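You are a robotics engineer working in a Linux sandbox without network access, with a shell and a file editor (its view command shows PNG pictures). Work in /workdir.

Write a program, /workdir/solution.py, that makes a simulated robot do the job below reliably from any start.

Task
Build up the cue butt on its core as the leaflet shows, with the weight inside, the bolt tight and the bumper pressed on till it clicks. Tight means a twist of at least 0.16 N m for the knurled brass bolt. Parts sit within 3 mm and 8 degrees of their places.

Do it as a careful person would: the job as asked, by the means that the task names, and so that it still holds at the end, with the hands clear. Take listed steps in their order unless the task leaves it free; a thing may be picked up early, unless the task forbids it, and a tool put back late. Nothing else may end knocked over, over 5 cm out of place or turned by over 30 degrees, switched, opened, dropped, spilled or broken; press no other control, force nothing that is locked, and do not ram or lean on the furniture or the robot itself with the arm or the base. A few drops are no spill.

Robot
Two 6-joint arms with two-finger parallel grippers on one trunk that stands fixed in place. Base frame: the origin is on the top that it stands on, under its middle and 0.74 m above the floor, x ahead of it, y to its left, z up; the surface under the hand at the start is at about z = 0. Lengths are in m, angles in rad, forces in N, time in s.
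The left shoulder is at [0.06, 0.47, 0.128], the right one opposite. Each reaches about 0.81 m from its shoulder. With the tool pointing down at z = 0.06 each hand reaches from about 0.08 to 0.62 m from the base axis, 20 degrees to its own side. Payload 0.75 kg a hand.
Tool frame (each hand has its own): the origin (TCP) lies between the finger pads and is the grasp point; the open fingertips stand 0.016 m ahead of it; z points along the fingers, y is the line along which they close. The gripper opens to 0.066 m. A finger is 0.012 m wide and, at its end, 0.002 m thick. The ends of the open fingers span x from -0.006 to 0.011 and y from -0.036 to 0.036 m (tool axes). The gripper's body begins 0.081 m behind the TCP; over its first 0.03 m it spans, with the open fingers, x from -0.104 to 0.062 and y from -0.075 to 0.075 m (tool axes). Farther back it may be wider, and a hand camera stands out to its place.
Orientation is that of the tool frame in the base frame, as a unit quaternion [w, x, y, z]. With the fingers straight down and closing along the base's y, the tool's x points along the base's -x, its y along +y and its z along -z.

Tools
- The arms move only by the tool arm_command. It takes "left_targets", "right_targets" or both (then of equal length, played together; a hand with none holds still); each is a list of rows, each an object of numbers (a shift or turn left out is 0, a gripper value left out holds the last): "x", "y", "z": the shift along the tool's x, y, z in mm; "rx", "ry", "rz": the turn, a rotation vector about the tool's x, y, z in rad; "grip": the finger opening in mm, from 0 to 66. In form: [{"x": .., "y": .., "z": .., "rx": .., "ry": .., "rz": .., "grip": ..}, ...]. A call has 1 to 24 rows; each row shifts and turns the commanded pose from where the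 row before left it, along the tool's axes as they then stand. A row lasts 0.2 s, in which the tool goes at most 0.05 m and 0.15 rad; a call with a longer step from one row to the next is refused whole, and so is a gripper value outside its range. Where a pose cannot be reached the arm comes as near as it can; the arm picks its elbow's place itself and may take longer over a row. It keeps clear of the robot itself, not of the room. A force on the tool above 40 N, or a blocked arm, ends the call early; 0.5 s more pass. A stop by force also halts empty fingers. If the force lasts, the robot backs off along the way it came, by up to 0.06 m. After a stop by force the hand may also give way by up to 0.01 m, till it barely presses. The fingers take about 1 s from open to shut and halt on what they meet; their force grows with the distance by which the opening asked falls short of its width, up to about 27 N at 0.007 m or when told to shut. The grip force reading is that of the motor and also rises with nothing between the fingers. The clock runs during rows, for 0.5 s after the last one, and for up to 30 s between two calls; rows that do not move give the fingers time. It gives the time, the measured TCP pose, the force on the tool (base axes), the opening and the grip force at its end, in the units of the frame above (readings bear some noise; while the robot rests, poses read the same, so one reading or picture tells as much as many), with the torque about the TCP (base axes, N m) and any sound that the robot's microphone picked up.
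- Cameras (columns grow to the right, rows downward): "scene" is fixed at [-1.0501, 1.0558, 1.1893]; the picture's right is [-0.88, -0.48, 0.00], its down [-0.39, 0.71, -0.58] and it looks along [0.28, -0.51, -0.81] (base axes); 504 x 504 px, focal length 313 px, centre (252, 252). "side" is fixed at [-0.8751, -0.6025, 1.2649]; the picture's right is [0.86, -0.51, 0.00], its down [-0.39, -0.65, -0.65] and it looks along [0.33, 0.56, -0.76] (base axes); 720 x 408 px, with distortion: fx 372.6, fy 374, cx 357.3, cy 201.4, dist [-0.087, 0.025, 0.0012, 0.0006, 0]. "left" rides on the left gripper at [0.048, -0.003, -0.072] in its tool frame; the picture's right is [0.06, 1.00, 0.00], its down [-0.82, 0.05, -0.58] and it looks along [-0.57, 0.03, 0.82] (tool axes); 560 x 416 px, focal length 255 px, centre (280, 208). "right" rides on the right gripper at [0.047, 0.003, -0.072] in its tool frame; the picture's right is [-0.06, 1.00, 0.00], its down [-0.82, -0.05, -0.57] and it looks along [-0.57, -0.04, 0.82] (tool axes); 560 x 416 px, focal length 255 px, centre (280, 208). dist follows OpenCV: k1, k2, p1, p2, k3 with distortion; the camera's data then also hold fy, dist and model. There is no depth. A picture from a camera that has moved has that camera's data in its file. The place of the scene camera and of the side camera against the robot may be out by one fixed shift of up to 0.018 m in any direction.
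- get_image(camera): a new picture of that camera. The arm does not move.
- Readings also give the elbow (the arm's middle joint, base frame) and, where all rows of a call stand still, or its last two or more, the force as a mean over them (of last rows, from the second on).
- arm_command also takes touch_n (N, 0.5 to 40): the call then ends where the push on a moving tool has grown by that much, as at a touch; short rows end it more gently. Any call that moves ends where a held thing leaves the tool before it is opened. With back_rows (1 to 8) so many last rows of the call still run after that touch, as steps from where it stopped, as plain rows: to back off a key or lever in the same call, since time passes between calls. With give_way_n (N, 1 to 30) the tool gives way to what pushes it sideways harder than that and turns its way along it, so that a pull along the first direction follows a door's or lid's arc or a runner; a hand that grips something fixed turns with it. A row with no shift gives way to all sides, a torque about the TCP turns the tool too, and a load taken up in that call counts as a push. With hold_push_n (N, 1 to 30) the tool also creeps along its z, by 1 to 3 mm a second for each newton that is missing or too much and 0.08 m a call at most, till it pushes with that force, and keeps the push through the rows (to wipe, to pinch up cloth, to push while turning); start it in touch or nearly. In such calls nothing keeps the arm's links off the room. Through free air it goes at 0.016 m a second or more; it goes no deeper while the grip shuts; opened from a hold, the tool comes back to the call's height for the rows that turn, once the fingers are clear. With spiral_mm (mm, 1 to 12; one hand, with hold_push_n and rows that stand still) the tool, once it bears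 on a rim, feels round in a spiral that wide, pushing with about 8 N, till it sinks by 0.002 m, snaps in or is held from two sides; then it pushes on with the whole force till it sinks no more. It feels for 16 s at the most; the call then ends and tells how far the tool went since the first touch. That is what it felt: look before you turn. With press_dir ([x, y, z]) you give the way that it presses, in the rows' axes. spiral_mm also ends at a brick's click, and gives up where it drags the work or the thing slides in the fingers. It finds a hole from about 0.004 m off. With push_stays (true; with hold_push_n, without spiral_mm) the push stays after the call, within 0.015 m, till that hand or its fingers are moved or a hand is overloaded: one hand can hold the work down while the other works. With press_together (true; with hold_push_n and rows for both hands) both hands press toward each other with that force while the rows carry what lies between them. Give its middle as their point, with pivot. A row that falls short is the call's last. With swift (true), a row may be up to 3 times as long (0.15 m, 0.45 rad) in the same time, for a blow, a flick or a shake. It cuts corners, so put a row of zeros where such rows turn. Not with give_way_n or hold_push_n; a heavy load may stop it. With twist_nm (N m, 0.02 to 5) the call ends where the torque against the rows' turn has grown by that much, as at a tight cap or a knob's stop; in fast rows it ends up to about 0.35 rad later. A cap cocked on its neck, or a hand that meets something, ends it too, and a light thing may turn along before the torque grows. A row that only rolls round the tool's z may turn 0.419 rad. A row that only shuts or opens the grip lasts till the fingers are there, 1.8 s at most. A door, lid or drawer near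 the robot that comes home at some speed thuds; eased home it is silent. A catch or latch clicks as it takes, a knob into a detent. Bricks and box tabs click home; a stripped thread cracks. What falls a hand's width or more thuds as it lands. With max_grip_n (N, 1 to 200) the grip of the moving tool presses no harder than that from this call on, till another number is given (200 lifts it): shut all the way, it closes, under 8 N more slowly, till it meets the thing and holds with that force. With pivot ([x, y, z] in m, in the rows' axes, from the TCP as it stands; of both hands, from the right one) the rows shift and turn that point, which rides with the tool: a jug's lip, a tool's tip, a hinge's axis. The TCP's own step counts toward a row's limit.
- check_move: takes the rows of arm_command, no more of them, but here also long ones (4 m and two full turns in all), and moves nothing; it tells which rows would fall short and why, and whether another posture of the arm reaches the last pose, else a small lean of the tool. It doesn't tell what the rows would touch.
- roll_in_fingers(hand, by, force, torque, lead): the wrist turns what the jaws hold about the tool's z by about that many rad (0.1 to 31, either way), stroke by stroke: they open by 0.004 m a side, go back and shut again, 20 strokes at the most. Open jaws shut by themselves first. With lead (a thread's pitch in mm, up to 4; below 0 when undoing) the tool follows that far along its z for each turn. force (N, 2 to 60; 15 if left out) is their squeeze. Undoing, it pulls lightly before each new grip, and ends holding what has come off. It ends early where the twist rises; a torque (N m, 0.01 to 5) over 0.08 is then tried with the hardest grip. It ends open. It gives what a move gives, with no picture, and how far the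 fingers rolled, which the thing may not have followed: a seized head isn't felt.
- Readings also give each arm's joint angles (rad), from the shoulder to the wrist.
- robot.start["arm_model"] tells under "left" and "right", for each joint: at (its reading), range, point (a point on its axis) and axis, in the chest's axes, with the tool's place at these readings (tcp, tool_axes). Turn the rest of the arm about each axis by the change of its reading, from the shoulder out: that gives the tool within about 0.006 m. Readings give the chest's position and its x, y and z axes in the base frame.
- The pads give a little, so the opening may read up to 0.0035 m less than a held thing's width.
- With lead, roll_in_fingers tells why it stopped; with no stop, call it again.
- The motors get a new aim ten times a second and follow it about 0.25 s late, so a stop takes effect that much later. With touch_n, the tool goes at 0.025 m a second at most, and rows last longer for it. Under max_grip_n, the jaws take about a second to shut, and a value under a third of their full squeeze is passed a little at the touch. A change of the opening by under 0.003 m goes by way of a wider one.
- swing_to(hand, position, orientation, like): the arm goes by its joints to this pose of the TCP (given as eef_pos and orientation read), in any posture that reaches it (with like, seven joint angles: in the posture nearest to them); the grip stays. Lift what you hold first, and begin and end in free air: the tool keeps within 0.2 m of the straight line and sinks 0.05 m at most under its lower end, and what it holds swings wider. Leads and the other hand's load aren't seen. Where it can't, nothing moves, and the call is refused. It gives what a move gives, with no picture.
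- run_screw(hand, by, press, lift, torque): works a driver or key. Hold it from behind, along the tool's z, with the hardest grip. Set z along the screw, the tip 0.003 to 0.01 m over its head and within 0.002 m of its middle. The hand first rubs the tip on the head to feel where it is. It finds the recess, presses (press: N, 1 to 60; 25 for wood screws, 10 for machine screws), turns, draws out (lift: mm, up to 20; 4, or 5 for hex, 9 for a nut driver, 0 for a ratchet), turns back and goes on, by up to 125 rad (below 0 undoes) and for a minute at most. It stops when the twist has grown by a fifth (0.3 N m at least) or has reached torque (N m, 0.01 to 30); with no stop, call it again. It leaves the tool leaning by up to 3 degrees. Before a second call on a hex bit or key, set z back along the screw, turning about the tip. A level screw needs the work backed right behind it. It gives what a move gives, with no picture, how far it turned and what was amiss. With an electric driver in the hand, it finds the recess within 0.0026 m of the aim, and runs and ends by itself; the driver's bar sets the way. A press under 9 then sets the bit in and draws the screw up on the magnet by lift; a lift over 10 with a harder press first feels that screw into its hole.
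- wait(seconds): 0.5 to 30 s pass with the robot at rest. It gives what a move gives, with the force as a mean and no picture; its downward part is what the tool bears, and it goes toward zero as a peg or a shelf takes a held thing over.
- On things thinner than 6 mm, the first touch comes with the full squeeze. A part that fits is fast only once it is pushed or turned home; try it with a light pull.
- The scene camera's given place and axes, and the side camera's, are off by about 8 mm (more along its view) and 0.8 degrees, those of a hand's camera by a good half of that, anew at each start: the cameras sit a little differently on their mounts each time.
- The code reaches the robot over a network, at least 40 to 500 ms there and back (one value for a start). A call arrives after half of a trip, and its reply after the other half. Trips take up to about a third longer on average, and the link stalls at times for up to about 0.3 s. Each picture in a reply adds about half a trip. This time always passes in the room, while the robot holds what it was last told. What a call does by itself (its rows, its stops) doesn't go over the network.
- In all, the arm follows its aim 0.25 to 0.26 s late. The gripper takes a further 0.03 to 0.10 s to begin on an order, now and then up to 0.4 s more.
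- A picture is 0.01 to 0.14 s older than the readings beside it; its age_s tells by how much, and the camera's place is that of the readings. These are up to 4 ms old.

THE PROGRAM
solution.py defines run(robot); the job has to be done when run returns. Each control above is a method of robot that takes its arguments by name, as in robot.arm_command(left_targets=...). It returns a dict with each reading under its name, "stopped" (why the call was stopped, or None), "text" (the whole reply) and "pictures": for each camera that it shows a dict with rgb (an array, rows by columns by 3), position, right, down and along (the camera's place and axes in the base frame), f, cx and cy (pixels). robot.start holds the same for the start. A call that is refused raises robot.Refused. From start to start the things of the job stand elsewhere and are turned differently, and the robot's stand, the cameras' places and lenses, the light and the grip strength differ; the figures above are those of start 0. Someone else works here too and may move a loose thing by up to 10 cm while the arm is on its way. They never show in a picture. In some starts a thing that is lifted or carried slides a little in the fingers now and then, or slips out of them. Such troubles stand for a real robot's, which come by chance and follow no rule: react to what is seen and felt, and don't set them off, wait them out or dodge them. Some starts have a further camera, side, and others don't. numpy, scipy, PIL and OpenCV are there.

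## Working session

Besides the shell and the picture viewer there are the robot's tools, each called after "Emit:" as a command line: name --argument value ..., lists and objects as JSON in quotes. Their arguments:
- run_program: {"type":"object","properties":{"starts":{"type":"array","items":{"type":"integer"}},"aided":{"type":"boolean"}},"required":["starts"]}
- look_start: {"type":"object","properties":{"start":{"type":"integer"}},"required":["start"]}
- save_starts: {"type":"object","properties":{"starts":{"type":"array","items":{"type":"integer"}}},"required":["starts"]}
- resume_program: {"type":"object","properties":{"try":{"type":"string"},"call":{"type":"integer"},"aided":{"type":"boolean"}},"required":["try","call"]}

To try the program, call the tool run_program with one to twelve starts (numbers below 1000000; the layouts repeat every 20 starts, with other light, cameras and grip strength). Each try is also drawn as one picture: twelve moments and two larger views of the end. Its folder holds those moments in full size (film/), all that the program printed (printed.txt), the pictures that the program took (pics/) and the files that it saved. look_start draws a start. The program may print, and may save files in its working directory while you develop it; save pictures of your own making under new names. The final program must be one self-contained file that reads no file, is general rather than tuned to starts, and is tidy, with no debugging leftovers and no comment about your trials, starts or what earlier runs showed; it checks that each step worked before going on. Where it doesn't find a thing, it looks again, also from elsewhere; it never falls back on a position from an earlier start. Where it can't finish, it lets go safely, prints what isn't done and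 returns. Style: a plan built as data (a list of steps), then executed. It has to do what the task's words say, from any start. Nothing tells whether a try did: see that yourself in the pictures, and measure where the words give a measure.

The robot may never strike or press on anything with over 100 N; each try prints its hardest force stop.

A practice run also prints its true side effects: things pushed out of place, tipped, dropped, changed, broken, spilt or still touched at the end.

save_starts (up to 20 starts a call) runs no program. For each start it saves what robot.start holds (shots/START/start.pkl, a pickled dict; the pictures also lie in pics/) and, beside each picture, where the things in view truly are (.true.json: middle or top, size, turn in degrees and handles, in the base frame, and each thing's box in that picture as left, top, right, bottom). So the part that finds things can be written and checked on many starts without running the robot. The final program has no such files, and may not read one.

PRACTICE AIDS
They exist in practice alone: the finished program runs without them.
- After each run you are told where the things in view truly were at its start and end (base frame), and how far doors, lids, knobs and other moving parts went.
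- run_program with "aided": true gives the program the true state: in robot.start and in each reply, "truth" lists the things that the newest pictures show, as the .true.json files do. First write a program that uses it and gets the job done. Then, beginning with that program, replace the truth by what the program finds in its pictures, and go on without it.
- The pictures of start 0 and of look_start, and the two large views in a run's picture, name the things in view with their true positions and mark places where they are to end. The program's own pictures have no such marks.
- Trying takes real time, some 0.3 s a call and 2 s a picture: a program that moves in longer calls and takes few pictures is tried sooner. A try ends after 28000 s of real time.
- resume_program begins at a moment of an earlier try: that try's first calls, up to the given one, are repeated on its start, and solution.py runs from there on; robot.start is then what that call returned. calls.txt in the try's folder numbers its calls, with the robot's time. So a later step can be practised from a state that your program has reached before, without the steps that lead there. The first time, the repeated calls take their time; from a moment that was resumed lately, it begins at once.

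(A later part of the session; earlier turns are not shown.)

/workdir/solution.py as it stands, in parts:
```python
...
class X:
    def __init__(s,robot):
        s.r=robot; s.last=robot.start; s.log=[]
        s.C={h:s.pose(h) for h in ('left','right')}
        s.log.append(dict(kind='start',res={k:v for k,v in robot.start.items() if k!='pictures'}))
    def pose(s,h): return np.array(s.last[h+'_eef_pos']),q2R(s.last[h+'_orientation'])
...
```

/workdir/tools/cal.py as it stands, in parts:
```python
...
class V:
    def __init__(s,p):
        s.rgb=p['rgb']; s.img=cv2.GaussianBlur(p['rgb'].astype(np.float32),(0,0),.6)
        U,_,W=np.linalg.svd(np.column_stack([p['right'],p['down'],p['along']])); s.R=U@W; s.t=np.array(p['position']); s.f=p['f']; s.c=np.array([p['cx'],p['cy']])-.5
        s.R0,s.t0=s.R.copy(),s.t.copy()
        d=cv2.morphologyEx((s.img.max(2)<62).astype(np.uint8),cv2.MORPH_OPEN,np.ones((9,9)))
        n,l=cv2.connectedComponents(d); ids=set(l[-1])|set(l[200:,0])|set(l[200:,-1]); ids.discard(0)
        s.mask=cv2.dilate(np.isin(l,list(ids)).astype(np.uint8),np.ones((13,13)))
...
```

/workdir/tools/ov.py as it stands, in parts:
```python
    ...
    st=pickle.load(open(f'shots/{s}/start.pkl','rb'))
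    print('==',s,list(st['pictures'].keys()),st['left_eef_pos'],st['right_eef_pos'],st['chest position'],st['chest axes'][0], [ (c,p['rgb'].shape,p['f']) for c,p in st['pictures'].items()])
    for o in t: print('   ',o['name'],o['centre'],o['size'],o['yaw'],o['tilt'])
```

```bash
mkdir -p /workdir/src; cd /workdir; cat > src/10_geometry.py <<'E'
"""Build up a cue butt on its core, with two arms and their hand cameras.

The arms are first calibrated against the parts board.  Every part is a body of revolution; it is
found by its colour and then measured by fitting its outline to the pictures, before it is gripped,
in the fingers, and on the core.  Lengths are in m and angles in rad unless said otherwise.
"""

from dataclasses import dataclass, field, replace
from functools import lru_cache

import cv2
import numpy as np
from scipy.optimize import least_squares
from scipy.spatial.transform import Rotation

MM = 0.001
DEG = np.pi / 180
X, Y, Z = np.eye(3)


class Setback(Exception):
    """A move did not turn out as planned; the step may be tried again."""


class GiveUp(Exception):
    """The job cannot be carried on."""


# ------------------------------------------------------------------------------------- geometry


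def unit(v):
    return v / (np.linalg.norm(v, axis=-1, keepdims=True) + 1e-12)


def dot(a, b):
    return np.sum(a * b, axis=-1)


def length(v):
    return np.linalg.norm(v, axis=-1)


def angle_between(a, b):
    return np.arccos(np.clip(dot(unit(a), unit(b)), -1, 1))


def heading(angle):
    """Level unit vector(s) at this angle from the x axis."""
    return np.stack([np.cos(angle), np.sin(angle), np.zeros(np.shape(angle))], axis=-1)


def across(axis):
    """Two unit vectors at right angles to the axis and to each other."""
    u = unit(np.cross(axis, X if abs(axis[0]) < 0.8 else Y))
    return u, np.cross(axis, u)


def rotation(vector):
    return Rotation.from_rotvec(vector).as_matrix()


def rotation_vector(matrix):
    return Rotation.from_matrix(matrix).as_rotvec()


def about(axis, angle):
    """Rotation(s) about a coordinate axis, given as 0, 1 or 2."""
    i, j = (axis + 1) % 3, (axis + 2) % 3
    out = np.zeros(np.shape(angle) + (3, 3))
    out[..., axis, axis] = 1
    out[..., i, i] = out[..., j, j] = np.cos(angle)
    out[..., j, i] = np.sin(angle)
    out[..., i, j] = -np.sin(angle)
    return out


def frame(axes, origin):
    """Homogeneous transform(s)."""
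    out = np.zeros(np.broadcast_shapes(np.shape(axes)[:-2], np.shape(origin)[:-1]) + (4, 4))
    out[..., :3, :3], out[..., :3, 3], out[..., 3, 3] = axes, origin, 1
    return out


def nudge(six):
    """The transform of a shift and a rotation vector."""
    return frame(rotation(six[3:]), six[:3])


def shifted(pose, shift):
    return frame(pose[..., :3, :3], pose[..., :3, 3] + shift)


def apply(pose, points):
    return points @ np.swapaxes(pose[..., :3, :3], -1, -2) + (pose[..., None, :3, 3] if pose.ndim > 2 else pose[:3, 3])


def inverse(pose):
    return np.linalg.inv(pose)


def downward(yaw, lean=0.0):
    """Axes of a hand that points down, its camera looking toward yaw; lean < 0 points it that way too."""
    return about(2, yaw) @ about(1, np.pi + lean)


def distance_to_segment(points, a, b):
    along = np.clip(dot(points - a, b - a) / dot(b - a, b - a), 0, 1)
    return length(points - a - along[..., None] * (b - a))


@dataclass(frozen=True)
class Place:
    """Where a body of revolution is: its origin and the direction of its upper end."""

    centre: np.ndarray
    axis: np.ndarray = field(default_factory=Z.copy)

    def moved(self, pose):
        return Place(apply(pose, self.centre), pose[:3, :3] @ self.axis)

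    def point(self, height):
        return self.centre + height * self.axis

    @property
    def tilt(self):
        return angle_between(self.axis, Z)
E
cat > src/20_arm.py <<'E'


# ----------------------------------------------------------------------------------------- arms

UPPER_ARM, ELBOW_SET, FOREARM, HAND = np.hypot(0.3, 0.06), np.arctan2(0.06, 0.3), 0.3, 0.2
JOINT_RANGE = np.array([[-2.6, -1.7, 0.36, -2.9, 0.3, -2.95], [2.6, 1.15, 3.0, 2.9, 2.13, 2.95]])
JOINT_FRICTION = np.array([4.5, 9.0, 10.0, 4.0, 5.0, 5.0]) * 1e-3  # how far a joint trails its aim
OPEN = 66 * MM
FINGERTIP = 16 * MM  # ahead of the tool's origin
PAD_MIDDLE = 2.5 * MM  # along the tool's x


class Arm:
    """One arm: its kinematics, its calibration and moves that allow for the joints' friction.

    `joints` and `pose` are the true ones, that is the motors' readings with the calibration applied.
    """

    def __init__(self, robot, side):
        self.robot, self.side = robot, side
        self.sign = 1 if side == "left" else -1
        model = robot.start["arm_model"][side]
        self.shoulder = np.add(robot.start["chest position"], model["point"][1])
        self.offset = np.zeros(6)  # true joint angles less the read ones
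        self.slack = np.eye(4)  # the fingers' frame in that of the wrist
        self.note(robot.start)
        self.given_mount = inverse(self.read_pose) @ camera_frame(robot.start["pictures"][side])
        self.mount = self.given_mount  # the camera in the fingers' frame
        self.aim = self.read_pose
        # A running estimate of aim less reading for each joint: a steady part and the friction.
        self.lag = np.column_stack([np.zeros(6), JOINT_FRICTION])
        self.lag_spread = np.array([np.diag([0.004, 0.4 * f]) ** 2 for f in JOINT_FRICTION])

    def links(self, q):
        """Elbow, wrist and tool frame at these joint angles."""
        q = np.moveaxis(q, -1, 0)
        waist = about(2, q[0])
        elbow = self.shoulder + UPPER_ARM * (waist @ about(1, q[1] + ELBOW_SET))[..., 2]
        forearm = waist @ about(1, q[1] + q[2])
        wrist = elbow + FOREARM * forearm[..., 2]
        axes = forearm @ about(2, q[3]) @ about(1, q[4]) @ about(2, q[5])
        return elbow, wrist, frame(axes, wrist + HAND * axes[..., 2])

    def solve(self, tool):
        """Joint angles for a tool frame, elbow up; NaN where it is out of reach."""
        wrist = tool[..., :3, 3] - HAND * tool[..., :3, 2] - self.shoulder
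        waist, out = np.arctan2(wrist[..., 1], wrist[..., 0]), length(wrist[..., :2])
        cos = (dot(wrist, wrist) - UPPER_ARM**2 - FOREARM**2) / (2 * UPPER_ARM * FOREARM)
        bend = np.arccos(np.where(np.abs(cos) <= 1, cos, np.nan))
        upper = np.arctan2(out, wrist[..., 2]) - np.arctan2(FOREARM * np.sin(bend), UPPER_ARM + FOREARM * cos)
        m = np.swapaxes(about(2, waist) @ about(1, upper + bend), -1, -2) @ tool[..., :3, :3]
        roll, spin = np.arctan2(m[..., 1, 2], m[..., 0, 2]), np.arctan2(m[..., 2, 1], -m[..., 2, 0])
        pitch = np.arccos(np.clip(m[..., 2, 2], -1, 1))
        return np.stack([waist, upper - ELBOW_SET, bend + ELBOW_SET, roll, pitch, spin], axis=-1)

    def pose_at(self, q):
        return self.links(q)[2] @ self.slack

    def joints_for(self, pose):
        return self.solve(pose @ inverse(self.slack))

    def allows(self, q):
        read = q - self.offset
        return np.all((read >= JOINT_RANGE[0]) & (read <= JOINT_RANGE[1]), axis=-1)

    @property
    def joints(self):
        return self.read_joints + self.offset

    @property
    def pose(self):
        return self.pose_at(self.joints)

    def note(self, reply):
        w, *xyz = reply[f"{self.side}_orientation"]
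        self.read_pose = frame(Rotation.from_quat([*xyz, w]).as_matrix(), reply[f"{self.side}_eef_pos"])
        self.read_joints = self.solve(self.read_pose)
        self.width = reply[f"{self.side}_width"]
        self.reply = reply

    def resync(self, reply):
        """Take up the readings after a call that leaves the aim where the tool is."""
        self.note(reply)
        self.aim = self.read_pose
        self.lag[:, 0] = 0
        self.lag_spread[:, 0, 0] += JOINT_FRICTION**2

    def send(self, aims, grip=None, **options):
        """Command these tool frames, one a row; a call that is cut short is a setback."""
        for first in range(0, len(aims), 24):
            rows, last = [], self.aim
            for aim in aims[first : first + 24]:
                step = inverse(last) @ aim
                values = [*(step[:3, 3] / MM), *rotation_vector(step[:3, :3])]
                rows.append(dict(zip(("x", "y", "z", "rx", "ry", "rz"), map(float, values))))
                last = aim
            if grip is not None:
                rows[0]["grip"] = float(np.clip(grip / MM, 0, 66))
            reply = self.robot.arm_command(**{f"{self.side}_targets": rows}, **options)
            self.note(reply)
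            self.aim = last
            if reply["stopped"] or "as far as the arm can" in reply["text"]:
                self.resync(reply)
                raise Setback(f"the {self.side} arm stopped short ({reply['stopped'] or 'out of reach'})")

    def grip(self, width, **options):
        self.send([self.aim] * 2, grip=width, **options)

    def follow(self, path, learn=True, **options):
        """Go through these joint angles, one set a row, each joint aimed ahead by its friction."""
        path = np.vstack([self.joints, path])
        steps = np.diff(path, axis=0)
        way = np.clip(steps / 0.0012, -1, 1)
        aims = path[1:] - self.offset + self.lag[:, 0] + way * self.lag[:, 1]
        self.send(self.within_row_limits(self.links(aims)[2]), **options)
        if learn:
            self.learn_lag(aims[-1], way[-1], self.joints - path[0])

    def within_row_limits(self, aims):
        out, last = [], self.aim
        for aim in aims:
            step = inverse(last) @ aim
            six = np.r_[step[:3, 3], rotation_vector(step[:3, :3])]
            count = int(max(length(six[:3]) / 0.048, length(six[3:]) / 0.145)) + 1
            out += [last @ nudge(six * k / count) for k in range(1, count + 1)]
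            last = aim
        return out

    def learn_lag(self, aim, way, moved):
        """Kalman update from the joints that slid, and so trail their aims by all of their friction."""
        for j in range(6):
            self.lag_spread[j] += np.diag([0.0005**2 + 2e-5 * length(moved), 0.0002**2 + 4e-6 * length(moved)])
            trail = aim[j] - self.read_joints[j]
            row = np.array([1.0, way[j]])
            if abs(way[j]) == 1 and abs(trail) < 0.05:
                gain = self.lag_spread[j] @ row / (row @ self.lag_spread[j] @ row + 0.0012**2)
                self.lag[j] += gain * (trail - row @ self.lag[j])
                self.lag_spread[j] -= np.outer(gain, row @ self.lag_spread[j])
        self.lag[:, 1] = np.clip(self.lag[:, 1], 0.3 * JOINT_FRICTION, 3 * JOINT_FRICTION)

    def line_to(self, pose, step):
        """Joint angles along the straight line to a pose."""
        start = self.pose
        turn, shift = rotation_vector(pose[:3, :3] @ start[:3, :3].T), pose[:3, 3] - start[:3, 3]
        count = int(max(length(shift) / step, length(turn) / 0.1)) + 1
        share = np.arange(1, count + 1)[:, None] / count
        path = self.joints_for(frame(rotation(share * turn) @ start[:3, :3], start[:3, 3] + share * shift))
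        if not np.all(np.abs(np.diff(np.vstack([self.joints, path]), axis=0)) < 1):
            raise Setback(f"the {self.side} arm cannot follow a straight line there")
        return path

    def slide(self, pose, speed=0.06, **options):
        self.follow(self.line_to(pose, speed * 0.2), **options)

    def settle(self, pose, within=0.4 * MM, point=np.zeros(3), tries=5):
        """Bring a point of the hand to where it is at this pose; height counts for less than the rest."""
        for _ in range(tries):
            miss = apply(pose, point) - apply(self.pose, point)
            turn = rotation_vector(pose[:3, :3] @ self.pose[:3, :3].T)
            if length(miss * [1, 1, 0.4]) < within and length(turn) < 0.8 * DEG:
                break
            here = self.pose_at(self.joints + np.vstack([np.zeros(6), 1e-4 * np.eye(6)]))
            shifts = (apply(here, point[None])[1:, 0] - apply(here[0], point)).T / 1e-4
            turns = rotation_vector(here[1:, :3, :3] @ here[0, :3, :3].T).T / 1e-4
            weight = np.array([1, 1, 0.5, 0.05, 0.05, 0.03])
            thrift = np.diag([0.02, 0.15, 0.12, 0.03, 0.02, 0.005])  # spare the joints that stick most
            matrix = np.vstack([np.vstack([shifts, turns]) * weight[:, None], thrift * (length(miss) < 2 * MM)])
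            change = np.linalg.lstsq(matrix, np.r_[np.r_[miss, turn] * weight, np.zeros(6)], rcond=None)[0]
            self.follow([self.joints + change] * 1)

    def look(self):
        """A picture from this hand's camera."""
        return View(self, self.robot.get_image(camera=self.side)["pictures"][self.side])


def camera_frame(picture):
    u, _, v = np.linalg.svd(np.column_stack([picture["right"], picture["down"], picture["along"]]))
    return frame(u @ v, picture["position"])
E
cat > dev/rec.py <<'E'


# ---- development wrapper ----
import pickle as _pk, time as _tm, traceback as _tb
class _Rec:
    def __init__(s, robot):
        s._r = robot; s.start = robot.start; s.Refused = robot.Refused
        s.log = [dict(kind='start', res=robot.start)]; s.tag = None; s.n = 0; s.t = 0
    def __getattr__(s, name):
        def call(**k):
            res = getattr(s._r, name)(**k); s.n += 1; s.t = res.get('time_s', s.t)
            keep = {a: b for a, b in res.items() if a != 'pictures'}
            keep['pictures'] = {c: {a: b for a, b in p.items() if a != 'rgb'} for c, p in (res.get('pictures') or {}).items()}
            s.log.append(dict(kind=name, n=s.n, args=k, res=keep, tag=s.tag))
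            if 'truth' in res: s.truth = res['truth']
            return res
        return call
    def save(s):
        s.log[0] = dict(kind='start', res={**s.start, 'pictures': {c: {a: b for a, b in p.items() if a != 'rgb'} for c, p in s.start['pictures'].items()}})
        _pk.dump(s.log, open('log.pkl', 'wb'))
_run = run
def run(robot):
    global REC
    REC = _Rec(robot); t = _tm.time()
    try: _run(REC)
    except Exception: print(_tb.format_exc())
    finally:
        REC.save(); print('wall', round(_tm.time() - t), 'cpu', round(_tm.process_time()), 'calls', REC.n, 'sim', REC.t)
E
cat > dev/e3.py <<'E'
class View:
    def __init__(s,a,p): pass
def jmove(arm,pose,**k):
    q0,q1=arm.joints,arm.joints_for(pose)
    if not arm.allows(q1): print('no',arm.side,pose[:3,3],q1); return False
    n=int(max(length(pose[:3,3]-arm.pose[:3,3])/.04,np.abs(q1-q0).max()/.13))+1
    arm.follow(q0+(q1-q0)*(np.arange(1,n+1)[:,None]/n),**k); return True
def run(robot):
    np.set_printoptions(precision=1,suppress=True)
    arms=[Arm(robot,s) for s in('left','right')]
    for a in arms:
        p=a.pose.copy(); p[2,3]=max(p[2,3],.29); 
        if length(p[:2,3]-a.shoulder[:2])>.44: p[:2,3]=a.shoulder[:2]+.44*unit(p[:2,3]-a.shoulder[:2])
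        a.slide(p,.15); jmove(a,frame(downward(0),[.33,.45*a.sign,.3]))
    for a in arms:
        g=a.sign
        for i,(x,y,yaw,lean) in enumerate([(.38,.42,0,0),(.33,.2,0,0),(.2,.18,0,0),(.08,.18,0,0),(-.03,.2,-90,0),(.22,.1,-90,0),(.3,.28,-90,0),(.36,.42,-90,0),(.3,.2,-150,0),(.25,.15,-40,-.5),(.25,.25,30,.25)]):
            T=frame(downward(yaw*DEG*g,lean),[x,y*g,.3 if lean<=0 else .26])
            try:
                if jmove(a,T):
                    e0=(a.pose-T)[:3,3]/MM; n=robot.n
                    if i in(1,5): a.settle(T); print(a.side,i,e0,(a.pose-T)[:3,3]/MM,robot.n-n,a.lag.T.ravel()*1e3)
                    else: print(a.side,i,e0)
                    robot.tag=('survey',i); a.look()
            except Setback as e: print(e,a.reply['text'])
        a.grip(.03); robot.tag=('half',0); a.look(); a.grip(OPEN)
        jmove(a,frame(downward(0),[.33,.45*a.sign,.3]))
E
cat src/10_geometry.py src/20_arm.py dev/e3.py dev/rec.py > solution.py
```

```text
(no output)
```

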